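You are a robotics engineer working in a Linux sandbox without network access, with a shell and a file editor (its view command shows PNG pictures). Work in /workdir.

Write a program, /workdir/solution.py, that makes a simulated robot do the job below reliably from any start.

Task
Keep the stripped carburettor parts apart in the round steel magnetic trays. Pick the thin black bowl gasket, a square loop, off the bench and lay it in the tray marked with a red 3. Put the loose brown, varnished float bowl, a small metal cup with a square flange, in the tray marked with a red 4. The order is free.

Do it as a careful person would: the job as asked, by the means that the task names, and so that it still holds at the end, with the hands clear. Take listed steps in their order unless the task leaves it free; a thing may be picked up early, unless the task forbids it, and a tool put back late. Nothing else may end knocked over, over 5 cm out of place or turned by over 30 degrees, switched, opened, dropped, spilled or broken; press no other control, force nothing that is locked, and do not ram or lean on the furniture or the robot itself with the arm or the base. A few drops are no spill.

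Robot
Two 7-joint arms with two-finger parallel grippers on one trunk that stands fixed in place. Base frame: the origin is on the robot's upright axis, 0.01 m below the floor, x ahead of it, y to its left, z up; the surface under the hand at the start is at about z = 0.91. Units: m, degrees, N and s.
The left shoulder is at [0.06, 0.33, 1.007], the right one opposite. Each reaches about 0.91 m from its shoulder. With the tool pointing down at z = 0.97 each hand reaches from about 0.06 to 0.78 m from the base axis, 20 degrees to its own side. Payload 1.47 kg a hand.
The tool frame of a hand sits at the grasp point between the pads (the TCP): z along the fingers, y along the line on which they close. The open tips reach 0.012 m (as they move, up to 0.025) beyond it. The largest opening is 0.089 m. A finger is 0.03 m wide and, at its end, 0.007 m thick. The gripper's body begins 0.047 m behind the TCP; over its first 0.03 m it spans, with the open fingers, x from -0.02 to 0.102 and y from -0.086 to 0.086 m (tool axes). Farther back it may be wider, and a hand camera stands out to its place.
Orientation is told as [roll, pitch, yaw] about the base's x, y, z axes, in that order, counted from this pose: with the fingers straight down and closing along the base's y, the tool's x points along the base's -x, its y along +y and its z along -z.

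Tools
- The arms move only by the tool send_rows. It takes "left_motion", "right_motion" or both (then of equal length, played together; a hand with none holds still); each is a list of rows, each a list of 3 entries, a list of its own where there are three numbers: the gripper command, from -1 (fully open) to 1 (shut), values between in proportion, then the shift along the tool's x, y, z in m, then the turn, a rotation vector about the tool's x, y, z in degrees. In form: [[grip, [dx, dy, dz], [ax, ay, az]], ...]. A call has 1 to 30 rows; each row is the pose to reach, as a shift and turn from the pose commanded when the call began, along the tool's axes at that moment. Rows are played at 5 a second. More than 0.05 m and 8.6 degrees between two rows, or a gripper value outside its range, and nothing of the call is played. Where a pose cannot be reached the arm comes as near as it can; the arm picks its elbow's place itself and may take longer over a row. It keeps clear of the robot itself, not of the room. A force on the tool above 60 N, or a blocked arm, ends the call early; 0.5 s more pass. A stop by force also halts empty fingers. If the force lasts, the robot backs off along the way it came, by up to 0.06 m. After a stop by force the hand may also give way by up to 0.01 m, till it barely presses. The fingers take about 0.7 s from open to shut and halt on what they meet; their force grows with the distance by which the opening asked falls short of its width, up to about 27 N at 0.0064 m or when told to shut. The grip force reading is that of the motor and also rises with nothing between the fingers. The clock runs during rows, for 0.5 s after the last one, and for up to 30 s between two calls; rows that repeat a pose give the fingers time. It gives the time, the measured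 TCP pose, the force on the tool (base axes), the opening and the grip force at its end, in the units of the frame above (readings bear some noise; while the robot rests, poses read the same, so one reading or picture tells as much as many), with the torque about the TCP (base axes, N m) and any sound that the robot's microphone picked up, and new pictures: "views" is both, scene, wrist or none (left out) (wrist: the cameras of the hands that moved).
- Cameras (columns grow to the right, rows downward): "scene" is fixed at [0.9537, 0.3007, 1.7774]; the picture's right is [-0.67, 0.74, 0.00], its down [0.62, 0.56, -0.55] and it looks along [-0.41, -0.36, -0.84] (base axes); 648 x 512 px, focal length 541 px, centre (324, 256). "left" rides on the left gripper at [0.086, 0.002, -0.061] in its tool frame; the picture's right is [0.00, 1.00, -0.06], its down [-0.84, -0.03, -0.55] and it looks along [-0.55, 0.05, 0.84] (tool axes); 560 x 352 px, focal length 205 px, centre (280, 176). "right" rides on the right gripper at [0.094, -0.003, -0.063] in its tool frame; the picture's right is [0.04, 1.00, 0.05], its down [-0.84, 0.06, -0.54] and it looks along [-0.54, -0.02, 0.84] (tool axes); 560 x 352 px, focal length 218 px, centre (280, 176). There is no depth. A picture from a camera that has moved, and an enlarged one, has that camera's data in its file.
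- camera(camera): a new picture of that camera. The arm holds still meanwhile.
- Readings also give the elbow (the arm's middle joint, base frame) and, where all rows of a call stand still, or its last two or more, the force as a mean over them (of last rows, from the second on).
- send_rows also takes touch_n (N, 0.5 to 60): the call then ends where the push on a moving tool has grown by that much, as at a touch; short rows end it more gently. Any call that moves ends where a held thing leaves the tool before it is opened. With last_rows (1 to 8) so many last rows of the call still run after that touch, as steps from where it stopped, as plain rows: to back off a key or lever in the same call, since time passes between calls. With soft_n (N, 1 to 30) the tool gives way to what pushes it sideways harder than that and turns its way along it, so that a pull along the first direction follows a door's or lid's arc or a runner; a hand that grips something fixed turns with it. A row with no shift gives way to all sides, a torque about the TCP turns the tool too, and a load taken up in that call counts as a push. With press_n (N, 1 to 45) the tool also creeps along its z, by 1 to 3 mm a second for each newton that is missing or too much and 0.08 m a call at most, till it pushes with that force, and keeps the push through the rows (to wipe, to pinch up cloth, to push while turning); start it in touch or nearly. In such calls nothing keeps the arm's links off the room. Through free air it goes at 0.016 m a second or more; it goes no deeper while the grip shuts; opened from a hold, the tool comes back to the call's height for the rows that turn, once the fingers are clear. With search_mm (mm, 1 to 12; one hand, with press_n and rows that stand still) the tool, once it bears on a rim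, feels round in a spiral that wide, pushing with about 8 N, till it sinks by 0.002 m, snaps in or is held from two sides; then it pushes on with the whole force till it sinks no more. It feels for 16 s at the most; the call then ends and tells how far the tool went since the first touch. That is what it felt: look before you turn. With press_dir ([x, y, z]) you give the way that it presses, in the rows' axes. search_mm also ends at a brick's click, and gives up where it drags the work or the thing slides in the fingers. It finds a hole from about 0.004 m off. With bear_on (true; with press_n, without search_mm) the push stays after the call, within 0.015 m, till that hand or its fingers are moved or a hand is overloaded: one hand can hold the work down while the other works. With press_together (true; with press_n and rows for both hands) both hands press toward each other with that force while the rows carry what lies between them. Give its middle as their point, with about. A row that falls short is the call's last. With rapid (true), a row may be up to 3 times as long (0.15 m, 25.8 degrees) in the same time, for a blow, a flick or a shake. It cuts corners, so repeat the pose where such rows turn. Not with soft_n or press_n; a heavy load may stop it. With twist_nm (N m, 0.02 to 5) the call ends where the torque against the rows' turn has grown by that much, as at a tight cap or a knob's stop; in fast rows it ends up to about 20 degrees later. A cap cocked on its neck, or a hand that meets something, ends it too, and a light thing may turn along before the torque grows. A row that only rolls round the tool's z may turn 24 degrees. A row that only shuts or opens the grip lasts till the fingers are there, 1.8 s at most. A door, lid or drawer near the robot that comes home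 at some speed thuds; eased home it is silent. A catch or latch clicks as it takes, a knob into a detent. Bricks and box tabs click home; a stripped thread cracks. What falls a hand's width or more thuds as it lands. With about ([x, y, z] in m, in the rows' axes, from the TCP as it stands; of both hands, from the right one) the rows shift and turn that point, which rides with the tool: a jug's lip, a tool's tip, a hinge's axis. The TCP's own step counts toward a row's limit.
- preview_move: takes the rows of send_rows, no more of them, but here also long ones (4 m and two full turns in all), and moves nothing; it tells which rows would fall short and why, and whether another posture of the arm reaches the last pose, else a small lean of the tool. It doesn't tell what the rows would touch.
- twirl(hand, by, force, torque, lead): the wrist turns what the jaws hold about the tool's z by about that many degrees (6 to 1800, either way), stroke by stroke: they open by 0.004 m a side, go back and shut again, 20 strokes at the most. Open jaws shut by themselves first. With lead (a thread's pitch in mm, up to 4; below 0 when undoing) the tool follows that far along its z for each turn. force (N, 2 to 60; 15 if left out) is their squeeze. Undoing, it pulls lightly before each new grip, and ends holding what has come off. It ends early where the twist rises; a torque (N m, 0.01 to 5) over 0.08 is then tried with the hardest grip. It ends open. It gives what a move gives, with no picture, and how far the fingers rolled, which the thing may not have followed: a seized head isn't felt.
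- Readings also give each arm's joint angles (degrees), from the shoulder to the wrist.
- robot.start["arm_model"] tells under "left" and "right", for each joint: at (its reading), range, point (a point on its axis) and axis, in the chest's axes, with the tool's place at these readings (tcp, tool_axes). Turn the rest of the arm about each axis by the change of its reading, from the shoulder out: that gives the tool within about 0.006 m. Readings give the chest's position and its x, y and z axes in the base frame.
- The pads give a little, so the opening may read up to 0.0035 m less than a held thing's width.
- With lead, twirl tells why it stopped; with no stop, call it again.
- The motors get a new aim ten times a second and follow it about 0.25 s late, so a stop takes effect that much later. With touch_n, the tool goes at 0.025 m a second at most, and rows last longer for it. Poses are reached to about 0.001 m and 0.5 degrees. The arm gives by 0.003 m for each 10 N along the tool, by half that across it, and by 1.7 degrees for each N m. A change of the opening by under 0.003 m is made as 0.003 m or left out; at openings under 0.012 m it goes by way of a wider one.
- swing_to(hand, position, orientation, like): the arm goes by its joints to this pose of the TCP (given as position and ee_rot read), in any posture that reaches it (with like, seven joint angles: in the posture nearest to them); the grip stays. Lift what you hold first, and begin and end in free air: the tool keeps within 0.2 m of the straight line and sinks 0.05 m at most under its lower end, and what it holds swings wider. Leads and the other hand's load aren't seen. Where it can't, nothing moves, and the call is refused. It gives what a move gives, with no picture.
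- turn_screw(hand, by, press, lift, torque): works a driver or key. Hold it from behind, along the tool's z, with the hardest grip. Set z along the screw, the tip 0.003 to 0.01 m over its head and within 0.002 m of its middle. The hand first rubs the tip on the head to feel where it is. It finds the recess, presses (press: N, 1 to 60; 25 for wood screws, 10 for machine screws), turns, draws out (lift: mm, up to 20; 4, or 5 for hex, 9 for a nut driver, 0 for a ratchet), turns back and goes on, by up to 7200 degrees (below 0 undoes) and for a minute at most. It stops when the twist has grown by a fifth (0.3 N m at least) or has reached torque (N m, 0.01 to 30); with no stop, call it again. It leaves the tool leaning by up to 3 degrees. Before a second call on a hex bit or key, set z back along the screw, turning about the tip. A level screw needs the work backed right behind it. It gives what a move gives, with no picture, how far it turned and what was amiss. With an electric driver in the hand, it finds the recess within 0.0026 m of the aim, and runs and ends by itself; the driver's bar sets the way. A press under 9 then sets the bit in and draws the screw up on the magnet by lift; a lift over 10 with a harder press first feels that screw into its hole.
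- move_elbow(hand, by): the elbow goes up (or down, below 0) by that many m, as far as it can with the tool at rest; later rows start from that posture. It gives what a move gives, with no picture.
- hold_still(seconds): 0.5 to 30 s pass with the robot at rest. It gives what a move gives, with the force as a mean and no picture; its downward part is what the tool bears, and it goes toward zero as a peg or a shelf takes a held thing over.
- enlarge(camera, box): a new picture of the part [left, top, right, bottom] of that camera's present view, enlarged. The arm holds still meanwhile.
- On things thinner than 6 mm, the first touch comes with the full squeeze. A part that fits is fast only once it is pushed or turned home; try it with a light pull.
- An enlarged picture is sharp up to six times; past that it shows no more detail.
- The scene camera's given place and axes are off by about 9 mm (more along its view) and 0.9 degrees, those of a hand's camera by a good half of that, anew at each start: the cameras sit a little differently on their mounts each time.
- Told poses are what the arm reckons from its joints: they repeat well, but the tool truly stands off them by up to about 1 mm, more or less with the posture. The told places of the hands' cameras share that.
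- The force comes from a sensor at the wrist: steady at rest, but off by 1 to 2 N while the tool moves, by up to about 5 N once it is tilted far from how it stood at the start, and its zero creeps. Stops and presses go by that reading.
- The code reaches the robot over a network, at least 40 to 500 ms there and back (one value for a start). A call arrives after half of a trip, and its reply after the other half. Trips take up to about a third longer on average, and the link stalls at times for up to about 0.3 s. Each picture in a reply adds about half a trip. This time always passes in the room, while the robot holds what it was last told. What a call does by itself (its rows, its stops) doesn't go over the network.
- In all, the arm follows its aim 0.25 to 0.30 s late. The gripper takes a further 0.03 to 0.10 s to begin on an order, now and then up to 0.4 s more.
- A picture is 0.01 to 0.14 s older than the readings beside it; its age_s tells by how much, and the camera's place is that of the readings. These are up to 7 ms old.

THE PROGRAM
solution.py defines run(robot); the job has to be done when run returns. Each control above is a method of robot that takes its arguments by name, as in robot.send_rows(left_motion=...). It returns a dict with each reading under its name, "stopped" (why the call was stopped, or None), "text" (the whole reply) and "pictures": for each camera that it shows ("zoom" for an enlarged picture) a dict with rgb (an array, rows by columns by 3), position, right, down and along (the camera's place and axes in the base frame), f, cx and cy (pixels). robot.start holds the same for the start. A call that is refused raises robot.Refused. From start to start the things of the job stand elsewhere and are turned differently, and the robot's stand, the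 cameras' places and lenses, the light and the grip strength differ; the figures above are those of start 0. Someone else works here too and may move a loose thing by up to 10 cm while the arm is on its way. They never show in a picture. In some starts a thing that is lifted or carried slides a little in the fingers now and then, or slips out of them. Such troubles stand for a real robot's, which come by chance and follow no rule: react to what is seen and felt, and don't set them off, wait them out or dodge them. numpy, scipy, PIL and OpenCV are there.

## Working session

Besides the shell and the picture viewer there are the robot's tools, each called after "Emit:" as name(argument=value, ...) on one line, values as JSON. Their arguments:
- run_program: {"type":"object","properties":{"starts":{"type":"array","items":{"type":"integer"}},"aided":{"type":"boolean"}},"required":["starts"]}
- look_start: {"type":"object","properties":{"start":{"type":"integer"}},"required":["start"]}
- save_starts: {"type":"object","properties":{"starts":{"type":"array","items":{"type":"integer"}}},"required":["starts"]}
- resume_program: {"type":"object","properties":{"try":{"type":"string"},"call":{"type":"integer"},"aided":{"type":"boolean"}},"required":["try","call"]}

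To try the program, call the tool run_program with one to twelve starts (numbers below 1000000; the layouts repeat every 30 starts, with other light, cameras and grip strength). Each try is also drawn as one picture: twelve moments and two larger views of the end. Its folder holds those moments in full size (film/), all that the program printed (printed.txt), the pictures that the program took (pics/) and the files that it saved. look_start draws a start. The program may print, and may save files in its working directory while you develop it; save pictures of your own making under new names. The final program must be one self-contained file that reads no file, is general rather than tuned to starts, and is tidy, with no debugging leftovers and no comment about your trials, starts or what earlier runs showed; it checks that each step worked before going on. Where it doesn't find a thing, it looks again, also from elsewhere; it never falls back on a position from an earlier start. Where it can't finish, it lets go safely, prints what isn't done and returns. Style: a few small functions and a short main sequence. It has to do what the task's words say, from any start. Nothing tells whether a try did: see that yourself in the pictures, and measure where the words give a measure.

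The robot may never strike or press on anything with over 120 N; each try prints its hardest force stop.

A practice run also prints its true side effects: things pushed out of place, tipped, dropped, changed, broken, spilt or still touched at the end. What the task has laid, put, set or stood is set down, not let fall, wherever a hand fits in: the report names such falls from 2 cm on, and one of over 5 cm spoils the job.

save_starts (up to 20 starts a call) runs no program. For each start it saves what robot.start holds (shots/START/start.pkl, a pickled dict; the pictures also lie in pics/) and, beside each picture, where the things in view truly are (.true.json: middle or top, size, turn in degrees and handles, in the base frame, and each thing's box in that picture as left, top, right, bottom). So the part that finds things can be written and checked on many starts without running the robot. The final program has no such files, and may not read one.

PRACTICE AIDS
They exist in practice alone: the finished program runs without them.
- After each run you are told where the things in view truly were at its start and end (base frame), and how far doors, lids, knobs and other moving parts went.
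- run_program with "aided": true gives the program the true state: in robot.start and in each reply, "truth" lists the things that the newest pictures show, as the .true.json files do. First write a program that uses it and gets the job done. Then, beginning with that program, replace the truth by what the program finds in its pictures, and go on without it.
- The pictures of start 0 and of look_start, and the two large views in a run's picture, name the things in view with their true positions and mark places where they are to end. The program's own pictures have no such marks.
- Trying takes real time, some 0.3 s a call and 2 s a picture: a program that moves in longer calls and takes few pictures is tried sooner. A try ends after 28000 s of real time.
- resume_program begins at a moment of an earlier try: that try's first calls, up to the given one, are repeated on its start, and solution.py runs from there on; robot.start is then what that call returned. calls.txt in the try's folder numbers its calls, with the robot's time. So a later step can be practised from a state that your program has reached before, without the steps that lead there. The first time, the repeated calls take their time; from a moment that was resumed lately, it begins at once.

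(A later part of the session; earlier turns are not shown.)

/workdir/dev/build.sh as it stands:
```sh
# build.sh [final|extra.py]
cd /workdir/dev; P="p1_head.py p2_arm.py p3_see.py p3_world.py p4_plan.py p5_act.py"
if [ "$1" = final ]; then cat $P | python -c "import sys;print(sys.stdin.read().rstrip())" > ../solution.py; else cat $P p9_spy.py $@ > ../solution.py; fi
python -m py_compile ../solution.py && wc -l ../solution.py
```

```bash
cd /workdir && cat dev/p4_plan.py dev/p5_act.py; cat dev/inj.py dev/inj_bowl.py
```

```text
# ---------------------------------------------------------------- planning

@dataclass
class Grip:
    """A way to hold a part. Its middle lies at `offset` (ahead, left) from the TCP and its foot `depth` below."""
    heading: float
    lean: float
    offset: tuple
    depth: float
    opening: float
    widths: tuple
    cost: float = 0.0

    def pose_at(self, world, xy, heading):
        return np.array([*(xy - turned(self.offset, heading)), world.support(xy) + self.depth, heading, self.lean])

    def hand_points(self):
        """Points on the underside of the hand and wrist, as (ahead, left, up) from the TCP."""
        finger = self.opening / 2 + 0.012
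        bars = [(x, y, z) for x in (-0.018, 0.018) for y, z in ((finger, -0.02), (finger + 0.03, -0.05))]
        bars += [(0.11, 0.02, -0.05), (-0.053, 0.02, -0.073), (-0.056, 0.02, -0.113), (-0.025, 0.05, -0.1),
                 (-0.035, 0.055, -0.15), (-0.095, 0.09, -0.215), (-0.125, 0.09, -0.245)]
        points = [(x, y * share, z) for x, y, z in bars for share in (-1, -0.5, 0, 0.5, 1)]
        return points @ tool_axes(0, self.lean).T

    def finger_points(self):
        tip = np.interp(self.opening, (0.03, FULL_OPENING), (0.0256, 0.0125))
        points = [(x, side * (self.opening / 2 + thickness), z) for x in (-0.015, 0.015) for side in (-1, 1)
                  for thickness, z in ((0.007, tip), (0.011, tip - 0.03))]
        return points @ tool_axes(0, self.lean).T

    def load_points(self):
        rim = np.add(self.offset, [(x, y) for x in (-0.037, 0, 0.037) for y in (-0.04, 0, 0.04)])
        return np.c_[rim, np.full(len(rim), -self.depth)]


@dataclass
class Plan:
    arm: Arm
    grip: Grip
    pick: np.ndarray
    place: np.ndarray
    goal: np.ndarray
    carry: np.ndarray = None


def fingertip(lean):
    """How far the fingers' lowest corners lie ahead of the TCP and below it."""
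    return turned((-0.015, 0.0256), -lean)


def grips(name, yaw, doubt):
    """The gasket is pinched by one wall with the fingers' lowest corners; the bowl is held across its cup."""
    for lean, quarter in product(LEANS, range(4)):
        heading, across_length, (tip, depth) = yaw + 90 * quarter, quarter % 2, fingertip(lean)
        if name == GASKET:
            ahead, aside = (0.014, 0.0325) if across_length else (0.017, 0.0285)
            for left in (-aside, aside):
                yield Grip(heading, lean, (tip + ahead, left), depth, 0.028, (0.0012, 0.006))
                yield Grip(heading, lean, (tip + ahead / 2, left), depth, 0.016, (0.0012, 0.006), cost=0.7)
        else:
            yield Grip(heading, lean, (0.014 * np.sin(np.radians(lean)), 0), 0.028 + doubt, FULL_OPENING,
                       (0.049, 0.070), cost=0 if across_length else 1.5)


def beneath(poses, points, raster):
    """A map's values under each of the points, for a hand in each of the poses."""
    return raster[WORK.index(poses[..., None, :2] + turned(points[:, :2], poses[..., None, 3]))]


def clear_height(poses, points, heights):
    """The lowest TCP height at which none of the points is inside the height map."""
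    return (beneath(poses, points, heights) - points[:, 2]).max(-1)


def strain(arm, poses):
    """How awkward poses are for the arm: stretched, folded up or twisted."""
    back = 0.247 * np.sin(np.radians(poses[..., 4:]))
    wrist_out = length(poses[..., :2] - back * turned((1, 0), poses[..., 3]) - arm.shoulder[:2])
    stretch = arm.stretch(poses)
    return (20 * np.maximum(stretch - 0.62, 0) + 250 * np.maximum(stretch - WRIST_REACH, 0)
            + 100 * np.maximum(0.32 - wrist_out, 0) ** 2 + ((poses[..., 3] - arm.bearing(poses)) / 110) ** 4)


def pose_cost(arm, grip, poses, maps, reach):
    """Strain, plus a charge for coming near things; infinite where the hand does not fit."""
    tight, *wider = (clear_height(poses, grip.hand_points(), heights) - poses[..., 2] for heights in maps)
    cost = strain(arm, poses) + sum(np.clip(40 * (overlap + 0.025), 0, 1.5) for overlap in wider)
    return np.where((tight > -0.003) | (arm.stretch(poses) > reach), np.inf, cost)


def landing_cost(world, part, grip, pick):
    """A charge for bringing the fingers down by a tray's wall, or where they have missed before."""
    fingers, inside = grip.finger_points(), world.tray_under(part.xy)
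    places = pick[:2] + turned(fingers, pick[3])
    if inside:
        room = np.interp(grip.depth + fingers[:, 2], *TRAY_WALL) - length(places - inside.xy)
    else:
        room = [length(places - tray.xy) - TRAY_RADIUS - 0.004 for tray in world.trays.values()]
    misses = sum(length((pick - missed)[:4] * POSE_METRES[:4]) < 0.03 for missed in world.missed)
    return np.interp(np.min(room), (-0.004, 0.01), (3, 0), left=np.inf) + misses


def way_out(world, part):
    """The level shift that draws a part on the bench out from under the trays' rims."""
    gaps = [part.xy - tray.xy for tray in world.trays.values() if not world.tray_under(part.xy)]
    shifts = [gap * max((TRAY_RADIUS + PART_RADIUS) / length(gap) - 1, 0) for gap in gaps]
    return np.r_[sum(shifts, np.zeros(2)), 0, 0, 0]


def route(world, name, plan, start):
    """A smooth way to the place that keeps the part low and over bare bench, where a slip does least harm."""
    t = np.linspace(0, 1, 37)[:, None]
    blend = np.hstack([(1 - t) ** 3, 3 * t * (1 - t) ** 2, 3 * t ** 2 * (1 - t), t ** 3])
    heights, level = world.heights(name, 0.02), world.bench + plan.grip.depth + CARRY_HEIGHT[name]
    others = world.covered * (length(WORK.points() - world.parts[name].xy) > PART_RADIUS)
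    clutter, load = blurred(np.maximum(others, heights > world.bench), 0.02 / WORK.cell), plan.grip.load_points()
    points = np.vstack([plan.grip.hand_points(), load])
    best, random = np.linspace(start, plan.place, 4), np.random.default_rng(0)
    for spread in (1, 0.5, 0.25, 0.1):
        controls = np.repeat(best[None], 300, 0)
        controls[1:, 1:3] += spread * random.normal(size=(299, 2, 5)) * (0.2, 0.25, 0, 30, 0)
        ways = blend @ controls
        ways[..., 2] = ndimage.grey_dilation(np.maximum(clear_height(ways, points, heights) + 0.02, level),
                                             structure=[[-0.02, -0.01, 0, 0, 0, -0.01, -0.02]], mode="nearest")
        risk = 1.5 + 30 * (ways[..., 2] - level) + 6 * beneath(ways, load, clutter).mean(-1)
        steps = length(np.gradient(ways * POSE_METRES, axis=1))
        winner = np.argmin((steps * risk).sum(1) + strain(plan.arm, ways).mean(1))
        best = controls[winner]
    return ways[winner]


def approach(arm, pose, bench):
    """The way from where the hand is to above a pose, where it takes a close look."""
    here, hover = arm.pose(), pose + 0.075 * UP
    if length(here[:2] - hover[:2]) < 0.03 and length(here[3:] - hover[3:]) < 15:
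        return [hover]
    over = np.linspace(here, hover, 5)
    over[:, 2] = np.maximum(over[:, 2], bench + 0.2)
    return [*over, hover]


def best_place(world, arm, grip, start, goal, maps):
    """The easiest pose in which this grip sets the part down at the goal, and its cost."""
    places = np.array([grip.pose_at(world, goal, arm.bearing(goal) + turn) for turn in range(-80, 81, 8)])
    costs = pose_cost(arm, grip, places, maps, WRIST_REACH + 0.012) + abs(places[:, 3] - start[3]) / 200
    return places[costs.argmin()], costs.min()


def make_plan(world, name, goal):
    """The easiest way for one hand to take the part to the goal, or None."""
    part, maps, options = world.parts[name], world.height_maps(name), []
    for grip, arm in product(grips(name, part.yaw, world.doubt), world.arms):
        pick = grip.pose_at(world, part.xy, arm.unwound(grip.heading, part.xy))
        place, cost = best_place(world, arm, grip, pick, goal, maps)
        cost += pose_cost(arm, grip, pick, maps, WRIST_REACH) + landing_cost(world, part, grip, pick) + grip.cost
        cost += abs(grip.lean - 25) / 50 + min(10 * length((arm.pose() - pick) * (POSE_METRES - UP)), 0.5)
        if np.isfinite(cost):
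            options.append((cost, Plan(arm, grip, pick, place, goal)))
    for _, plan in sorted(options, key=lambda option: option[0])[:40]:
        way = [*approach(plan.arm, plan.pick, world.bench), plan.pick]
        if plan.arm.can_follow(way):
            plan.carry = route(world, name, plan, plan.pick + way_out(world, part))
            if plan.arm.can_follow([*way, *plan.carry[::2], plan.place]):
                return plan
    return None


def reroute(world, name, plan):
    """A new way for a part in the hand: to its moved tray, or to a free spot if this grip does not reach there."""
    for goal in (plan.goal, world.free_spot()):
        plan.place, cost = best_place(world, plan.arm, plan.grip, plan.arm.pose(), goal, world.height_maps(name))
        if np.isfinite(cost):
            break
    plan.goal, plan.carry = goal, route(world, name, plan, plan.arm.pose())


def rake_tracks(world, gasket):
    """A fingertip's ways down the slope of a leaning gasket: over the rim, into the loop and away."""
    middle = gasket.leans_on.xy
    out, within = (gasket.xy - middle) / length(gasket.xy - middle), length(gasket.xy - middle) < TIPPING_RADIUS
    track = middle + np.outer((0.09, 0.033, 0.033, 0.036) if within else (0.015, 0.112, 0.112, 0.095), out)
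    over, floor = world.bench + TRAY_RIM + 0.007, world.support(track[-1])
    for drag in [-0.058 * out] if within else turned(0.07 * out, np.arange(-80, 81, 20)):
        yield np.c_[[*track, track[-1] + drag], (over, over, floor + 0.02, floor, floor)]


def plan_rake(world, arms):
    """The hand that most easily rakes the gasket to a free place, and its poses on the way."""
    maps, clutter, options = world.height_maps(GASKET), blurred(world.covered, 0.02 / WORK.cell), []
    for track, arm, lean, turn in product(rake_tracks(world, world.parts[GASKET]), arms, LEANS, range(-80, 81, 10)):
        heading, (tip, depth) = arm.bearing(track[3]) + turn, fingertip(lean)
        poses = np.c_[track + (*turned((-tip, 0), heading), depth), [(heading, lean)] * len(track)]
        costs = pose_cost(arm, Grip(heading, lean, (tip, 0), depth, 0, ()), poses, maps, WRIST_REACH + 0.012)
        options.append((costs.mean() + abs(lean - 33) / 50 + 8 * clutter[WORK.index(track[-1, :2])], arm, poses))
    for cost, arm, poses in sorted(options, key=lambda option: option[0])[:40]:
        if np.isfinite(cost) and arm.can_follow([*approach(arm, poses[0], world.bench), *poses]):
            return arm, poses
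    raise Failed("it leans on a tray where no hand can get at it")


# ---------------------------------------------------------------- handling

def line_up(world, name):
    """Bring a hand over the part, and plan anew until a close look shows it where the plan has it."""
    if world.parts[name] is None or TRAY_OF[name] not in world.trays:
        raise Failed("it or its tray was not found")
    for _ in range(5):
        plan = make_plan(world, name, world.trays[TRAY_OF[name]].xy) or make_plan(world, name, world.free_spot())
        if plan is None:
            raise Failed("no hand can get at it")
        world.park(but=plan.arm)
        plan.arm.go(*approach(plan.arm, plan.pick, world.bench))
        planned = world.parts[name]
        part = world.parts[name] = world.look(plan.arm, name, planned.xy)
        turn = wrapped(2 * (part.yaw - planned.yaw)) / 2
        if length(part.xy - planned.xy) < 0.01 and abs(turn) < 7:
            nudge = turned((0.005, 0), 135 * len(world.missed)) * (len(world.missed) > 1)
            plan.pick = plan.grip.pose_at(world, part.xy + nudge, plan.pick[3] + turn)
            return plan
    raise Failed("it does not stay in one place")


def touch_down(arm, pose, doubt):
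    """Sink until something bears the hand, and tell how far above the pose that was."""
    if not arm.move(pose + (doubt + 0.003) * UP, touch_n=4):
        for force in (2, 3.5):
            if not arm.move(pose - (doubt + 0.008) * UP, step=0.002, touch_n=force):
                raise Failed("nothing was felt under the hand")
            if arm.pose()[2] < pose[2] + doubt:
                break
    return arm.pose()[2] - pose[2]


def pick_up(world, name, plan):
    arm, grip = plan.arm, plan.grip
    world.missed.append(plan.pick)
    arm.set_opening(grip.opening)
    arm.go(plan.pick + 0.055 * UP)
    if name == GASKET:
        surprise = touch_down(arm, plan.pick, world.doubt)
        if surprise > world.doubt + 0.004:
            raise Failed("the fingers came down on something")
        world.felt(surprise)
        arm.go(arm.pose() - 0.0015 * UP)
    else:
        arm.go(plan.pick, touch_n=4)
    arm.set_opening(0)
    if not grip.widths[0] < arm.read("width") < grip.widths[1]:
        raise Failed("the fingers did not close on it properly")
    world.missed.clear()


def check_held(plan):
    if plan.arm.read("width") < plan.grip.widths[0] / 2:
        raise Failed("it slipped out of the fingers")


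def lift(plan):
    plan.arm.go(np.r_[plan.carry[0, :2], plan.arm.pose()[2] + 0.006, plan.pick[3:]], plan.carry[0], step=0.012)


def carry(world, name, plan):
    """Take the part over its goal and look at the tray there; a tray that has been moved is followed."""
    for _ in range(4):
        plan.arm.go(*plan.carry[1:], step=0.03)
        check_held(plan)
        planned, tray = plan.goal, world.tray_under(plan.goal)
        if tray:
            plan.goal = tray.xy = world.look(plan.arm, TRAY, planned).xy
        if length(plan.goal - planned) < 0.025:
            return
        reroute(world, name, plan)
    raise Failed("its tray does not stay in one place")


def set_down(world, plan):
    arm, place = plan.arm, plan.grip.pose_at(world, plan.goal, plan.place[3])
    arm.go(np.r_[place[:2], arm.pose()[2:]], place + 0.035 * UP, step=0.015)
    touch_down(arm, place, world.doubt)
    check_held(plan)
    let_go(arm)


def let_go(arm):
    """Open just enough to free the part, and open wide only above it."""
    arm.set_opening(arm.read("width") + 0.013)
    arm.move(arm.pose() + 0.075 * UP, step=0.015)
    arm.set_opening(FULL_OPENING)


def rake(world):
    """Draw a gasket that leans on a tray's rim down flat, with the shut fingers through its loop."""
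    arm, poses = plan_rake(world, world.arms)
    world.park(but=arm)
    arm.go(*approach(arm, poses[0], world.bench))
    tray = world.parts[GASKET].leans_on
    tray.xy = world.look(arm, TRAY, tray.xy).xy
    world.parts[GASKET] = world.find_leaning_gasket([arm.camera.picture()]) or world.parts[GASKET]
    behind, over, beside, foot, end = plan_rake(world, [arm])[1]
    arm.set_opening(0)
    arm.go(behind + 0.05 * UP)
    arm.go(behind, over, beside, touch_n=4)
    level = (touch_down(arm, foot, world.doubt) + 0.0012) * UP
    arm.go(foot + level)
    arm.go(end + level, step=0.008)
    arm.rise(world.bench + 0.12)
    arm.set_opening(FULL_OPENING)


def back_off(world, arm):
    """After a failed step: set down whatever is still held and get the open hand clear."""
    if arm.grip > 0.9 and arm.read("width") > 0.001:
        pose = arm.pose()
        if pose[2] > world.support(pose[:2]) + 0.036:
            arm.move(pose + (world.bench - pose[2]) * UP, touch_n=2.5)
    if arm.grip > -1:
        let_go(arm)
    arm.rise(world.bench + 0.12)


def transfer(world, name):
    """One attempt to pick a part up and set it down; tells whether every step went well."""
    try:
        if world.parts[name] and world.parts[name].leans_on:
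            rake(world)
            return False
        plan = line_up(world, name)
        pick_up(world, name, plan)
        lift(plan)
        carry(world, name, plan)
        set_down(world, plan)
        return True
    except (Failed, world.robot.Refused) as reason:
        print(f"{name}: {reason}")
        for arm in world.arms:
            back_off(world, arm)
        return False


def stow(world, name):
    """Move a part until it has been set down, not dropped, and is seen lying in its tray."""
    for shift in LOOKOUT_SHIFTS * 2:
        laid = transfer(world, name)
        world.survey(shift)
        if laid and world.in_tray(name):
            return


def run(robot):
    world = World(robot)
    world.survey()
    for name in (GASKET, BOWL) * 2:
        if not world.in_tray(name):
            stow(world, name)
    for name, number in TRAY_OF.items():
        print(f"The {name} lies in tray {number}." if world.in_tray(name)
              else f"Not done: the {name} is not in tray {number}.")




# ---- recovery test: let a part go at awkward places of its route
NAME=GASKET; CYCLES=4
_carry=carry; INJ={}
def carry(w,name,plan):
    if INJ.pop('w',None) is None: return _carry(w,name,plan)
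    fine=np.array([np.interp(np.arange(0,36,.2),np.arange(37),c) for c in plan.carry.T]).T
    c=fine[:,:2]+turned(plan.grip.offset,fine[:,3]); d=np.min([length(c-t.xy) for t in w.trays.values()],0)
    p=((d>.015)&(d<.115 if NAME==GASKET else d<.2))*length(np.gradient(c,axis=0))+1e-9; k=INJ['rng'].choice(len(p),p=p/p.sum())
    plan.arm.go(*plan.carry[:k//5+1],fine[k],step=.03)
    plan.arm.set_opening(plan.arm.read('width')+.017); print('INJECT',c[k].round(3),'d',d[k].round(3),'h',round(fine[k,2]-plan.grip.depth-w.bench,3)); raise Failed('injected')
def truth(w,tag):
    T=w.robot.T; g=T[TN[NAME]]; d=[round(float(length(np.subtract(g['centre'][:2],T[f'magnetic tray {n}']['top'][:2]))),3) for n in(3,4)]
    print(tag,'d3,d4',d,'z',round(g['centre'][2]-w.bench,3),'tilt',g.get('tilt'),'moved',[round(1000*float(length(np.subtract(T[n].get('top',T[n].get('centre')),v.get('top',v.get('centre')))))) for n,v in INJ['T0'].items()])
def _run(robot):
    w=World(robot); w.survey(); home=w.parts[NAME].xy; INJ['rng']=np.random.default_rng(int(robot.start['pictures']['scene']['rgb'].sum()))
    INJ['T0']={n:robot.T[n] for n in('magnetic tray 3','magnetic tray 4','carburettor bank')}
    if NAME==BOWL: stow(w,GASKET)
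    for cycle in range(CYCLES):
        INJ['w']=w; global make_plan; mp=make_plan
        if cycle: make_plan=lambda w,n,g:mp(w,n,home) or mp(w,n,w.free_spot())
        transfer(w,NAME); make_plan=mp; INJ.pop('w',None)
        w.survey(); truth(w,'LANDED')
        stow(w,NAME); truth(w,'RESULT')
        if not w.in_tray(NAME): break
NAME=BOWL; CYCLES=4
```

```bash
cd /workdir && bash dev/build.sh inj.py && cat dev/injsum.sh dev/sum.sh dev/lg.sh; cat dev/p9_spy.py; ls; ls runs 2>/dev/null | tail -3
```

```text
999 ../solution.py
for d in /workdir/runs/$1_*; do echo; echo "== ${d##*/}"; grep -E 'LANDED|RESULT|^gasket:|^SURVEY|NONE|rake/set_op|Trace' $d/log.txt | grep -v injected | sed -E 's/ float.*//; s/.*rake.set_op.*/R/; s/SURVEY gasket?:/S/; s/gasket: /!/; s/ cpu.*//; s/d3,d4 //; s/PLAN gasket.*NONE/noplan/' | cut -c1-70 | tr '\n' '|' | sed -E 's/LANDED/\nL/g; s/R\|R/RAKE/g'; done
for d in /workdir/runs/$1_*; do echo "== ${d##*/} short:$(grep -c preview $d/log.txt) $(grep -o 'elb [0-9.]*' $d/log.txt | sort | head -1)"; grep -E '!!|^[^ ]|^  [^ #]|^    [^ ]' $d/log.txt | grep -v ' lies in tray' | sed -E 's/ \[.*elb//; s/float bowl/bowl/' | cut -c1-190; done
# usage: lg.sh RUNDIR from to  (call numbers)
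awk -v a="#$2" -v b="#$3" '$1 ~ /^#/ {n=substr($1,2)+0} n>=substr(a,2)+0 && n<=substr(b,2)+0' /workdir/runs/$1/log.txt | sed -E 's/ \[[-0-9., ]*\] elb [0-9.]*//; s/, /,/g; s/; the comm.*//' | cut -c1-190


# ---- development wrapper
import sys,pickle,time,traceback,inspect
class Spy:
    def __init__(s,r):
        s.r=r; s.start=r.start; s.Refused=r.Refused; s.T={}; s.tag='start'; s.pics=[]; s.n=0; s.last={}; s.state=r.start; s.note('start',{},r.start)
    def note(s,name,kw,out):
        for t in out.get('truth',[]): s.T[t['name']]=t
        who='/'.join(f.function for f in inspect.stack(0)[2:7][::-1] if f.function not in('run','_run','stow','go','move','<module>','_run_code','_run_module_as_main','__init__'))
        for c,p in (out.get('pictures') or {}).items():
            s.pics.append(dict(n=s.n,tag=s.tag,who=who,cam=kw.get('camera',c),zoom=c=='zoom',pic=p,T=dict(s.T),trays=[t for t in out.get('truth',[]) if t['name']=='magnetic tray'],state={k:v for k,v in (out if 'left_position' in out else s.state).items() if k.startswith(('left_','right_'))}))
        if 'left_position' in out:
            s.state=out
            h=kw.get('hand') or ('left' if 'left_motion' in kw else 'right')
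            ex=' '.join(f'!!{k}:{str(v)[:110]}' for k,v in out.items() if not k.startswith(('left_','right_','chest','stopped')) and 'joints allow' not in k and k not in('text','truth','pictures','time_s','arm_model') and v)
            st=out['stopped'] or ''; st='TOUCH' if 'as much as was asked' in st else ('!!'+st[:100] if st else '')
            print(f'  #{s.n} {out["time_s"]} {who} {h[0]}',len(kw.get(h+'_motion',[])),*[out[f'{h}_{k}'] for k in('position','ee_rot','wrist_force','width','joint angles')],'elb',out[h+'_elbow'][2],st,ex)
        if name=='preview_move' and 'short' in out['text']: print(f'  #{s.n} preview',out['text'][:170])
        for n in('hardened old gasket','spare float bowl','magnetic tray 3','magnetic tray 4','carburettor bank'):
            t=s.T.get(n)
            if t:
                v=(t.get('centre',t.get('top')),t['yaw'],t.get('tilt'))
                if s.last.get(n)!=v: print('      T',n[-6:],*v); s.last[n]=v
    def __getattr__(s,name):
        def call(**kw):
            s.n+=1
            try: out=getattr(s.r,name)(**kw)
            except s.Refused as e: print(f'  #{s.n} !!REFUSED',name,e); raise
            s.note(name,kw,out); return out
        return call
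_run=run; _mp=make_plan; _sv=World.survey; _lk=World.look; _rd=read_digit; _bo=best_of
TN={GASKET:'hardened old gasket',BOWL:'spare float bowl',3:'magnetic tray 3',4:'magnetic tray 4','bank':'carburettor bank'}
def err(w,n,s):
    t=w.robot.T.get(TN.get(n))
    if s is None: return f'{n}:NONE!!'
    if not t: return f'{str(n)[:5]}:{s.score:.2f}'+('' if n in(1,2) else f'@{s.xy.round(3)}')
    e=1000*length(s.xy-t.get('centre',t.get('top'))[:2])
    return f"{str(n)[:5]}:{s.score:.2f},{e:.0f}mm"+('' if n in(3,4) else f",{wrapped(2*(s.yaw-t['yaw']))/2:.0f}d")+'!!'*int(e>22)+',LEANS'*bool(s.leans_on)
def best_of(found,least=-np.inf):
    if least>1: print('  # bowls',[(round(float(s.score),2),*s.xy.round(2).tolist()) for s in sorted(found,key=lambda s:-s.score)[:3]])
    return _bo(found,least)
def read_digit(p,t):
    r=_rd(p,t); print('  # digit',t.xy.round(2),round(float(t.score),2),r[1],round(float(r[0]),2)); return r
def survey(w,*a):
    w.robot.k=w.robot.__dict__.get('k',0)+1; w.robot.tag=f'survey{w.robot.k}'; t=time.process_time(); _sv(w,*a)
    print('SURVEY',*[err(w,n,s) for n,s in [*w.parts.items(),*sorted(w.trays.items()),('bank',w.bank)]],'z',round(w.bench,3),'cpu',round(time.process_time()-t))
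def look(w,arm,n,xy):
    w.robot.tag='look '+n; s=_lk(w,arm,n,xy)
    print('LOOK',err(w,n if n!=TRAY else min(w.trays,key=lambda k:length(w.trays[k].xy-xy)),s)); return s
World.survey=survey; World.look=look
def make_plan(w,n,g):
    t=time.process_time(); P=_mp(w,n,g); p=w.parts[n]
    print('PLAN',n,p.xy.round(3),round(float(p.yaw)),*( (P.arm.side,'lean',P.grip.lean,'head',round(P.pick[3]),round(P.place[3]),'gc',P.grip.cost,'goal',g.round(3),'str',P.arm.stretch(P.place).round(3),'maxlift',(P.carry[:,2].max()-P.pick[2]).round(3)) if P else ('NONE',)),'cpu',round(time.process_time()-t,1))
    return P
def run(robot):
    o=sys.stdout; sys.stdout=open('log.txt','w',buffering=1); s=Spy(robot)
    try: _run(s)
    except Exception: print(traceback.format_exc()); print('CRASH',file=o)
    finally: pickle.dump(s.pics,open('pics.pkl','wb')); sys.stdout=o
__pycache__
dev
pics
runs
shots
solution.py
start0
023_start368
023_start382
023_start385
```

Emit:
run_program(starts=[331,334,337,341,346,359], aided=true)

```text
start 331: the program ran to its end; ended at 589 s after 232 calls; force stops 0; side effects: old gasket was dropped, not set down; hardened old gasket was let fall 7 cm into its place; picture: runs/024_start331/film.png
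truly, at the start (base frame, m): hardened old gasket middle [0.407, 0.066, 0.906], turned -98.0 degrees; magnetic tray 3 top [0.887, 0.102, 0.917], turned -103.0 degrees; spare float bowl middle [0.351, -0.089, 0.935], turned -23.0 degrees; magnetic tray 4 top [0.792, -0.087, 0.917], turned 31.0 degrees; choke lever middle [0.6, 0.169, 0.979], turned to -0.0 degrees (shut 0.0, open 72.0); throttle lever middle [0.649, 0.167, 1.007], turned to -0.0 degrees (shut 0.0, open 55.0); float bowl middle [0.572, 0.192, 0.923], turned -78.0 degrees; steel washer middle [0.536, -0.191, 0.906], turned -40.0 degrees; float bowl middle [0.587, 0.118, 0.923], turned -78.0 degrees; carburettor bank middle [0.63, 0.166, 0.96], turned -78.0 degrees; float bowl middle [0.556, 0.265, 0.923], turned -78.0 degrees; top cover middle [0.665, 0.212, 1.009], turned -78.0 degrees; float bowl middle [0.603, 0.044, 0.923], turned -78.0 degrees; top cover middle [0.681, 0.138, 1.009], turned -78.0 degrees; top cover middle [0.65, 0.285, 1.009], turned -78.0 degrees; top cover middle [0.697, 0.064, 1.009], turned -78.0 degrees
truly, at the end (base frame, m): hardened old gasket middle [0.801, 0.006, 0.927], turned -104.0 degrees; magnetic tray 3 top [0.885, 0.101, 0.917], turned -103.0 degrees; spare float bowl middle [0.351, -0.089, 0.935], turned -23.0 degrees; magnetic tray 4 top [0.803, -0.096, 0.917], turned 32.0 degrees; top cover middle [0.65, 0.285, 1.009], turned -78.0 degrees; float bowl middle [0.556, 0.265, 0.923], turned -78.0 degrees; choke lever middle [0.6, 0.169, 0.979], turned to -0.0 degrees (shut 0.0, open 72.0); top cover middle [0.665, 0.212, 1.009], turned -78.0 degrees; float bowl middle [0.572, 0.192, 0.923], turned -78.0 degrees; throttle lever middle [0.649, 0.167, 1.007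], turned to -0.0 degrees (shut 0.0, open 55.0); steel washer middle [0.536, -0.191, 0.906], turned -40.0 degrees; steel washer middle [0.604, -0.264, 0.906], turned -126.0 degrees; carburettor bank middle [0.63, 0.166, 0.96], turned -78.0 degrees; top cover middle [0.681, 0.138, 1.009], turned -78.0 degrees; steel washer middle [0.643, -0.219, 0.906], turned -65.0 degrees; jet spanner middle [0.688, -0.342, 0.907], turned -41.0 degrees
truly, parts that move: choke lever turns from 0 (shut) to 72 (open) degrees: -0 at the start, -0 to -0 on the way, -0 at the end; throttle lever turns from 0 (shut) to 55 (open) degrees: -0 at the start, -0 to -0 on the way, -0 at the end; third drain screw turns from 0 (shut) to 360 (open) degrees: 0 at the start, 0 to 0 on the way, 0 at the end; first drain screw turns from 0 (shut) to 360 (open) degrees: 0 at the start, 0 to 0 on the way, 0 at the end

start 334: the program ran to its end; ended at 954 s after 321 calls; force stops 0; side effects: none; picture: runs/024_start334/film.png
truly, at the start (base frame, m): hardened old gasket middle [0.257, 0.194, 0.908], turned -27.0 degrees; magnetic tray 3 top [0.867, 0.145, 0.919], turned 105.0 degrees; spare float bowl middle [0.402, -0.126, 0.936], turned 168.0 degrees; magnetic tray 4 top [0.683, -0.007, 0.919], turned 59.0 degrees; choke lever middle [0.565, 0.263, 0.981], turned to -0.0 degrees (shut 0.0, open 72.0); float bowl middle [0.55, 0.212, 0.925], turned -80.0 degrees; float bowl middle [0.538, 0.286, 0.925], turned -80.0 degrees; throttle lever middle [0.614, 0.258, 1.009], turned to -0.0 degrees (shut 0.0, open 55.0); steel washer middle [0.555, -0.094, 0.908], turned -43.0 degrees; carburettor bank middle [0.595, 0.258, 0.962], turned -80.0 degrees; float bowl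 middle [0.563, 0.138, 0.925], turned -80.0 degrees; first drain screw middle [0.521, 0.336, 0.915], turned to 0.0 degrees (shut 0.0, open 360.0); float bowl middle [0.525, 0.36, 0.925], turned -80.0 degrees; steel washer middle [0.586, -0.139, 0.908], turned -43.0 degrees; top cover middle [0.645, 0.228, 1.011], turned -80.0 degrees; top cover middle [0.632, 0.302, 1.011], turned -80.0 degrees
truly, at the end (base frame, m): hardened old gasket middle [0.623, 0.009, 0.947], turned 92.0 degrees; magnetic tray 3 top [0.866, 0.146, 0.919], turned 105.0 degrees; spare float bowl middle [0.402, -0.126, 0.936], turned 168.0 degrees; magnetic tray 4 top [0.683, -0.007, 0.919], turned 59.0 degrees; top cover middle [0.619, 0.376, 1.011], turned -80.0 degrees; choke lever middle [0.565, 0.263, 0.981], turned to -0.0 degrees (shut 0.0, open 72.0); top cover middle [0.632, 0.302, 1.011], turned -80.0 degrees; throttle lever middle [0.614, 0.258, 1.009], turned to -0.0 degrees (shut 0.0, open 55.0); float bowl middle [0.525, 0.36, 0.925], turned -80.0 degrees; float bowl middle [0.538, 0.286, 0.925], turned -80.0 degrees; carburettor bank middle [0.595, 0.258, 0.962], turned -80.0 degrees; top cover middle [0.645, 0.228, 1.011], turned -80.0 degrees; caliper slider middle [0.515, -0.493, 0.914], slid to 0.06 (shut 0.0, open 0.15); digital caliper middle [0.536, -0.496, 0.912], turned -70.0 degrees; float bowl middle [0.55, 0.212, 0.925], turned -80.0 degrees; jet spanner middle [0.583, -0.229, 0.909], turned -61.0 degrees
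truly, parts that move: choke lever turns from 0 (shut) to 72 (open) degrees: -0 at the start, -0 to -0 on the way, -0 at the end; throttle lever turns from 0 (shut) to 55 (open) degrees: -0 at the start, -0 to -0 on the way, -0 at the end; first drain screw turns from 0 (shut) to 360 (open) degrees: 0 at the start, 0 to 0 on the way, 0 at the end; caliper slider slides from 0 (shut) to 150 (open) mm: 60 at the start, 60 to 60 on the way, 60 at the end; third drain screw turns from 0 (shut) to 360 (open) degrees: 0 at the start, 0 to 0 on the way, 0 at the end

start 337: the program ran to its end; ended at 1144 s after 458 calls; force stops 0; side effects: hardened old gasket was let fall 3 cm into its place; picture: runs/024_start337/film.png
truly, at the start (base frame, m): hardened old gasket middle [0.322, 0.135, 0.9], turned 15.0 degrees; magnetic tray 3 top [0.847, 0.583, 0.91], turned 35.0 degrees; spare float bowl middle [0.514, 0.088, 0.928], turned -17.0 degrees; magnetic tray 4 top [0.817, 0.363, 0.91], turned 118.0 degrees; top cover middle [0.417, 0.488, 1.003], turned -31.0 degrees; top cover middle [0.481, 0.449, 1.003], turned -31.0 degrees; throttle lever middle [0.503, 0.407, 1.001], turned to -0.0 degrees (shut 0.0, open 55.0); choke lever middle [0.468, 0.372, 0.973], turned to -0.0 degrees (shut 0.0, open 72.0); carburettor bank middle [0.491, 0.392, 0.954], turned -31.0 degrees; top cover middle [0.546, 0.41, 1.003], turned -31.0 degrees; float bowl middle [0.368, 0.406, 0.916], turned -31.0 degrees; float bowl middle [0.432, 0.367, 0.916], turned -31.0 degrees; float bowl middle [0.497, 0.328, 0.916], turned -31.0 degrees; top cover middle [0.61, 0.372, 1.003], turned -31.0 degrees; float bowl middle [0.561, 0.29, 0.916], turned -31.0 degrees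; steel washer middle [0.685, 0.087, 0.9], turned 0.0 degrees
truly, at the end (base frame, m): hardened old gasket middle [0.67, 0.314, 0.9], turned 30.0 degrees; magnetic tray 3 top [0.851, 0.578, 0.91], turned 35.0 degrees; spare float bowl middle [0.514, 0.088, 0.928], turned -17.0 degrees; magnetic tray 4 top [0.817, 0.363, 0.91], turned 118.0 degrees; throttle lever middle [0.503, 0.407, 1.001], turned to -0.0 degrees (shut 0.0, open 55.0); top cover middle [0.481, 0.449, 1.003], turned -31.0 degrees; choke lever middle [0.468, 0.372, 0.973], turned to -0.0 degrees (shut 0.0, open 72.0); top cover middle [0.417, 0.488, 1.003], turned -31.0 degrees; top cover middle [0.546, 0.41, 1.003], turned -31.0 degrees; carburettor bank middle [0.491, 0.392, 0.954], turned -31.0 degrees; top cover middle [0.61, 0.372, 1.003], turned -31.0 degrees; float bowl middle [0.432, 0.367, 0.916], turned -31.0 degrees; float bowl middle [0.368, 0.406, 0.916], turned -31.0 degrees; float bowl middle [0.497, 0.328, 0.916], turned -31.0 degrees; float bowl middle [0.561, 0.29, 0.916], turned -31.0 degrees; magnetic tray middle [0.597, 0.651, 0.915], turned -39.0 degrees
truly, parts that move: throttle lever turns from 0 (shut) to 55 (open) degrees: -0 at the start, -0 to -0 on the way, -0 at the end; choke lever turns from 0 (shut) to 72 (open) degrees: -0 at the start, -0 to -0 on the way, -0 at the end; second drain screw turns from 0 (shut) to 360 (open) degrees: 0 at the start, 0 to 0 on the way, 0 at the end; first drain screw turns from 0 (shut) to 360 (open) degrees: 0 at the start, 0 to 0 on the way, 0 at the end; forcing bolt turns from 0 (shut) to 360 (open) degrees: -0 at the start, -0 to -0 on the way, -0 at the end; fourth drain screw turns from 0 (shut) to 360 (open) degrees: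 0 at the start, 0 to 0 on the way, 0 at the end

start 341: the program ran to its end; ended at 1060 s after 476 calls; force stops 0; side effects: none; picture: runs/024_start341/film.png
truly, at the start (base frame, m): hardened old gasket middle [0.297, 0.046, 0.906], turned 115.0 degrees; magnetic tray 3 top [0.864, -0.058, 0.917], turned -94.0 degrees; spare float bowl middle [0.329, -0.126, 0.934], turned 146.0 degrees; magnetic tray 4 top [0.667, -0.217, 0.917], turned 163.0 degrees; choke lever middle [0.566, 0.053, 0.979], turned to -0.0 degrees (shut 0.0, open 72.0); throttle lever middle [0.615, 0.044, 1.007], turned to -0.0 degrees (shut 0.0, open 55.0); steel washer middle [0.499, -0.284, 0.906], turned -123.0 degrees; top cover middle [0.637, 0.086, 1.009], turned -86.0 degrees; float bowl middle [0.542, 0.078, 0.923], turned -86.0 degrees; carburettor bank middle [0.596, 0.045, 0.96], turned -86.0 degrees; top cover middle [0.631, 0.161, 1.009], turned -86.0 degrees; float bowl middle [0.536, 0.153, 0.923], turned -86.0 degrees; float bowl middle [0.553, -0.072, 0.923], turned -86.0 degrees; top cover middle [0.643, 0.011, 1.009], turned -86.0 degrees; float bowl middle [0.547, 0.003, 0.923], turned -86.0 degrees; steel washer middle [0.438, -0.389, 0.906], turned -82.0 degrees
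truly, at the end (base frame, m): hardened old gasket middle [0.868, -0.063, 0.918], turned -71.0 degrees; magnetic tray 3 top [0.867, -0.064, 0.917], turned -92.0 degrees; spare float bowl middle [0.329, -0.126, 0.934], turned 146.0 degrees; magnetic tray 4 top [0.701, -0.225, 0.917], turned 162.0 degrees; steel washer middle [0.438, -0.389, 0.906], turned -82.0 degrees; steel washer middle [0.499, -0.284, 0.906], turned -123.0 degrees; steel washer middle [0.543, -0.378, 0.906], turned -42.0 degrees; jet spanner middle [0.517, -0.464, 0.907], turned 10.0 degrees; top cover middle [0.631, 0.161, 1.009], turned -86.0 degrees; float bowl middle [0.536, 0.153, 0.923], turned -86.0 degrees; top cover middle [0.637, 0.086, 1.009], turned -86.0 degrees; cross-head screwdriver middle [0.753, -0.376, 0.918], turned -180.0 degrees; brass brush middle [0.632, -0.534, 0.917], turned 18.0 degrees; choke lever middle [0.566, 0.053, 0.979], turned to -0.0 degrees (shut 0.0, open 72.0); float bowl middle [0.542, 0.078, 0.923], turned -86.0 degrees; flat screwdriver middle [0.758, -0.442, 0.918], turned 175.0 degrees
truly, parts that move: choke lever turns from 0 (shut) to 72 (open) degrees: -0 at the start, -0 to -0 on the way, -0 at the end; throttle lever turns from 0 (shut) to 55 (open) degrees: -0 at the start, -0 to -0 on the way, -0 at the end; second drain screw turns from 0 (shut) to 360 (open) degrees: 0 at the start, 0 to 0 on the way, 0 at the end; first drain screw turns from 0 (shut) to 360 (open) degrees: 0 at the start, 0 to 0 on the way, 0 at the end; third drain screw turns from 0 (shut) to 360 (open) degrees: 0 at the start, 0 to 0 on the way, 0 at the end; forcing bolt turns from 0 (shut) to 360 (open) degrees: -0 at the start, -0 to -0 on the way, -0 at the end

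start 346: the program ran to its end; ended at 990 s after 402 calls; force stops 0; side effects: none; picture: runs/024_start346/film.png
truly, at the start (base frame, m): hardened old gasket middle [0.298, 0.312, 0.896], turned 173.0 degrees; magnetic tray 3 top [0.745, 0.187, 0.907], turned 108.0 degrees; spare float bowl middle [0.257, 0.068, 0.924], turned 32.0 degrees; magnetic tray 4 top [0.746, 0.018, 0.907], turned 6.0 degrees; choke lever middle [0.515, 0.271, 0.969], turned to -0.0 degrees (shut 0.0, open 72.0); steel washer middle [0.501, -0.09, 0.896], turned -101.0 degrees; throttle lever middle [0.564, 0.267, 0.997], turned to -0.0 degrees (shut 0.0, open 55.0); steel washer middle [0.512, -0.147, 0.896], turned -70.0 degrees; float bowl middle [0.488, 0.294, 0.913], turned -80.0 degrees; carburettor bank middle [0.545, 0.266, 0.95], turned -80.0 degrees; top cover middle [0.582, 0.311, 0.999], turned -80.0 degrees; float bowl middle [0.501, 0.22, 0.913], turned -80.0 degrees; float bowl middle [0.474, 0.368, 0.913], turned -80.0 degrees; top cover middle [0.595, 0.237, 0.999], turned -80.0 degrees; top cover middle [0.568, 0.385, 0.999], turned -80.0 degrees; float bowl middle [0.514, 0.146, 0.913], turned -80.0 degrees
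truly, at the end (base frame, m): hardened old gasket middle [0.747, 0.191, 0.908], turned -69.0 degrees; magnetic tray 3 top [0.744, 0.188, 0.907], turned 108.0 degrees; spare float bowl middle [0.257, 0.068, 0.924], turned 32.0 degrees; magnetic tray 4 top [0.746, 0.018, 0.907], turned 6.0 degrees; top cover middle [0.568, 0.385, 0.999], turned -80.0 degrees; top cover middle [0.582, 0.311, 0.999], turned -80.0 degrees; choke lever middle [0.515, 0.271, 0.969], turned to -0.0 degrees (shut 0.0, open 72.0); throttle lever middle [0.564, 0.267, 0.997], turned to -0.0 degrees (shut 0.0, open 55.0); float bowl middle [0.474, 0.368, 0.913], turned -80.0 degrees; carburettor bank middle [0.545, 0.266, 0.95], turned -80.0 degrees; top cover middle [0.595, 0.237, 0.999], turned -80.0 degrees; float bowl middle [0.488, 0.294, 0.913], turned -80.0 degrees; float bowl middle [0.501, 0.22, 0.913], turned -80.0 degrees; jet spanner middle [0.523, -0.273, 0.897], turned 7.0 degrees; caliper slider middle [0.477, -0.494, 0.902], slid to 0.06 (shut 0.0, open 0.15); digital caliper middle [0.498, -0.495, 0.9], turned -61.0 degrees
truly, parts that move: choke lever turns from 0 (shut) to 72 (open) degrees: -0 at the start, -0 to -0 on the way, -0 at the end; throttle lever turns from 0 (shut) to 55 (open) degrees: -0 at the start, -0 to -0 on the way, -0 at the end; caliper slider slides from 0 (shut) to 150 (open) mm: 60 at the start, 60 to 60 on the way, 60 at the end; first drain screw turns from 0 (shut) to 360 (open) degrees: 0 at the start, 0 to 0 on the way, 0 at the end; second drain screw turns from 0 (shut) to 360 (open) degrees: 0 at the start, 0 to 0 on the way, 0 at the end; third drain screw turns from 0 (shut) to 360 (open) degrees: 0 at the start, 0 to 0 on the way, 0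 at the end

start 359: the program ran to its end; ended at 1012 s after 391 calls; force stops 0; side effects: none; picture: runs/024_start359/film.png
truly, at the start (base frame, m): hardened old gasket middle [0.349, -0.028, 0.895], turned -180.0 degrees; magnetic tray 3 top [0.841, 0.111, 0.906], turned -97.0 degrees; spare float bowl middle [0.402, -0.133, 0.923], turned -123.0 degrees; magnetic tray 4 top [0.604, -0.054, 0.906], turned 111.0 degrees; choke lever middle [0.566, 0.228, 0.968], turned to -0.0 degrees (shut 0.0, open 72.0); throttle lever middle [0.615, 0.219, 0.996], turned to -0.0 degrees (shut 0.0, open 55.0); top cover middle [0.648, 0.111, 0.998], turned -86.0 degrees; top cover middle [0.642, 0.186, 0.998], turned -86.0 degrees; float bowl middle [0.553, 0.104, 0.912], turned -86.0 degrees; float bowl middle [0.547, 0.179, 0.912], turned -86.0 degrees; steel washer middle [0.471, -0.169, 0.895], turned -113.0 degrees; carburettor bank middle [0.595, 0.22, 0.949], turned -86.0 degrees; top cover middle [0.637, 0.261, 0.998], turned -86.0 degrees; float bowl middle [0.541, 0.254, 0.912], turned -86.0 degrees; steel washer middle [0.532, -0.182, 0.895], turned -51.0 degrees; steel washer middle [0.534, -0.162, 0.895], turned -86.0 degrees
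truly, at the end (base frame, m): hardened old gasket middle [0.832, 0.102, 0.909], turned 102.0 degrees; magnetic tray 3 top [0.841, 0.11, 0.906], turned -97.0 degrees; spare float bowl middle [0.402, -0.133, 0.923], turned -123.0 degrees; magnetic tray 4 top [0.604, -0.054, 0.906], turned 111.0 degrees; top cover middle [0.631, 0.336, 0.998], turned -86.0 degrees; choke lever middle [0.566, 0.228, 0.968], turned to -0.0 degrees (shut 0.0, open 72.0); float bowl middle [0.536, 0.329, 0.912], turned -86.0 degrees; top cover middle [0.637, 0.261, 0.998], turned -86.0 degrees; throttle lever middle [0.615, 0.219, 0.996], turned to -0.0 degrees (shut 0.0, open 55.0); float bowl middle [0.541, 0.254, 0.912], turned -86.0 degrees; carburettor bank middle [0.595, 0.22, 0.949], turned -86.0 degrees; caliper slider middle [0.434, -0.512, 0.901], slid to 0.06 (shut 0.0, open 0.15); digital caliper middle [0.449, -0.526, 0.899], turned -104.0 degrees; jet spanner middle [0.544, -0.261, 0.896], turned -34.0 degrees; top cover middle [0.642, 0.186, 0.998], turned -86.0 degrees; brass brush middle [0.589, -0.402, 0.906], turned -13.0 degrees
truly, parts that move: choke lever turns from 0 (shut) to 72 (open) degrees: -0 at the start, -0 to -0 on the way, -0 at the end; throttle lever turns from 0 (shut) to 55 (open) degrees: -0 at the start, -0 to -0 on the way, -0 at the end; caliper slider slides from 0 (shut) to 150 (open) mm: 60 at the start, 60 to 60 on the way, 60 at the end; third drain screw turns from 0 (shut) to 360 (open) degrees: 0 at the start, 0 to 0 on the way, 0 at the end
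```

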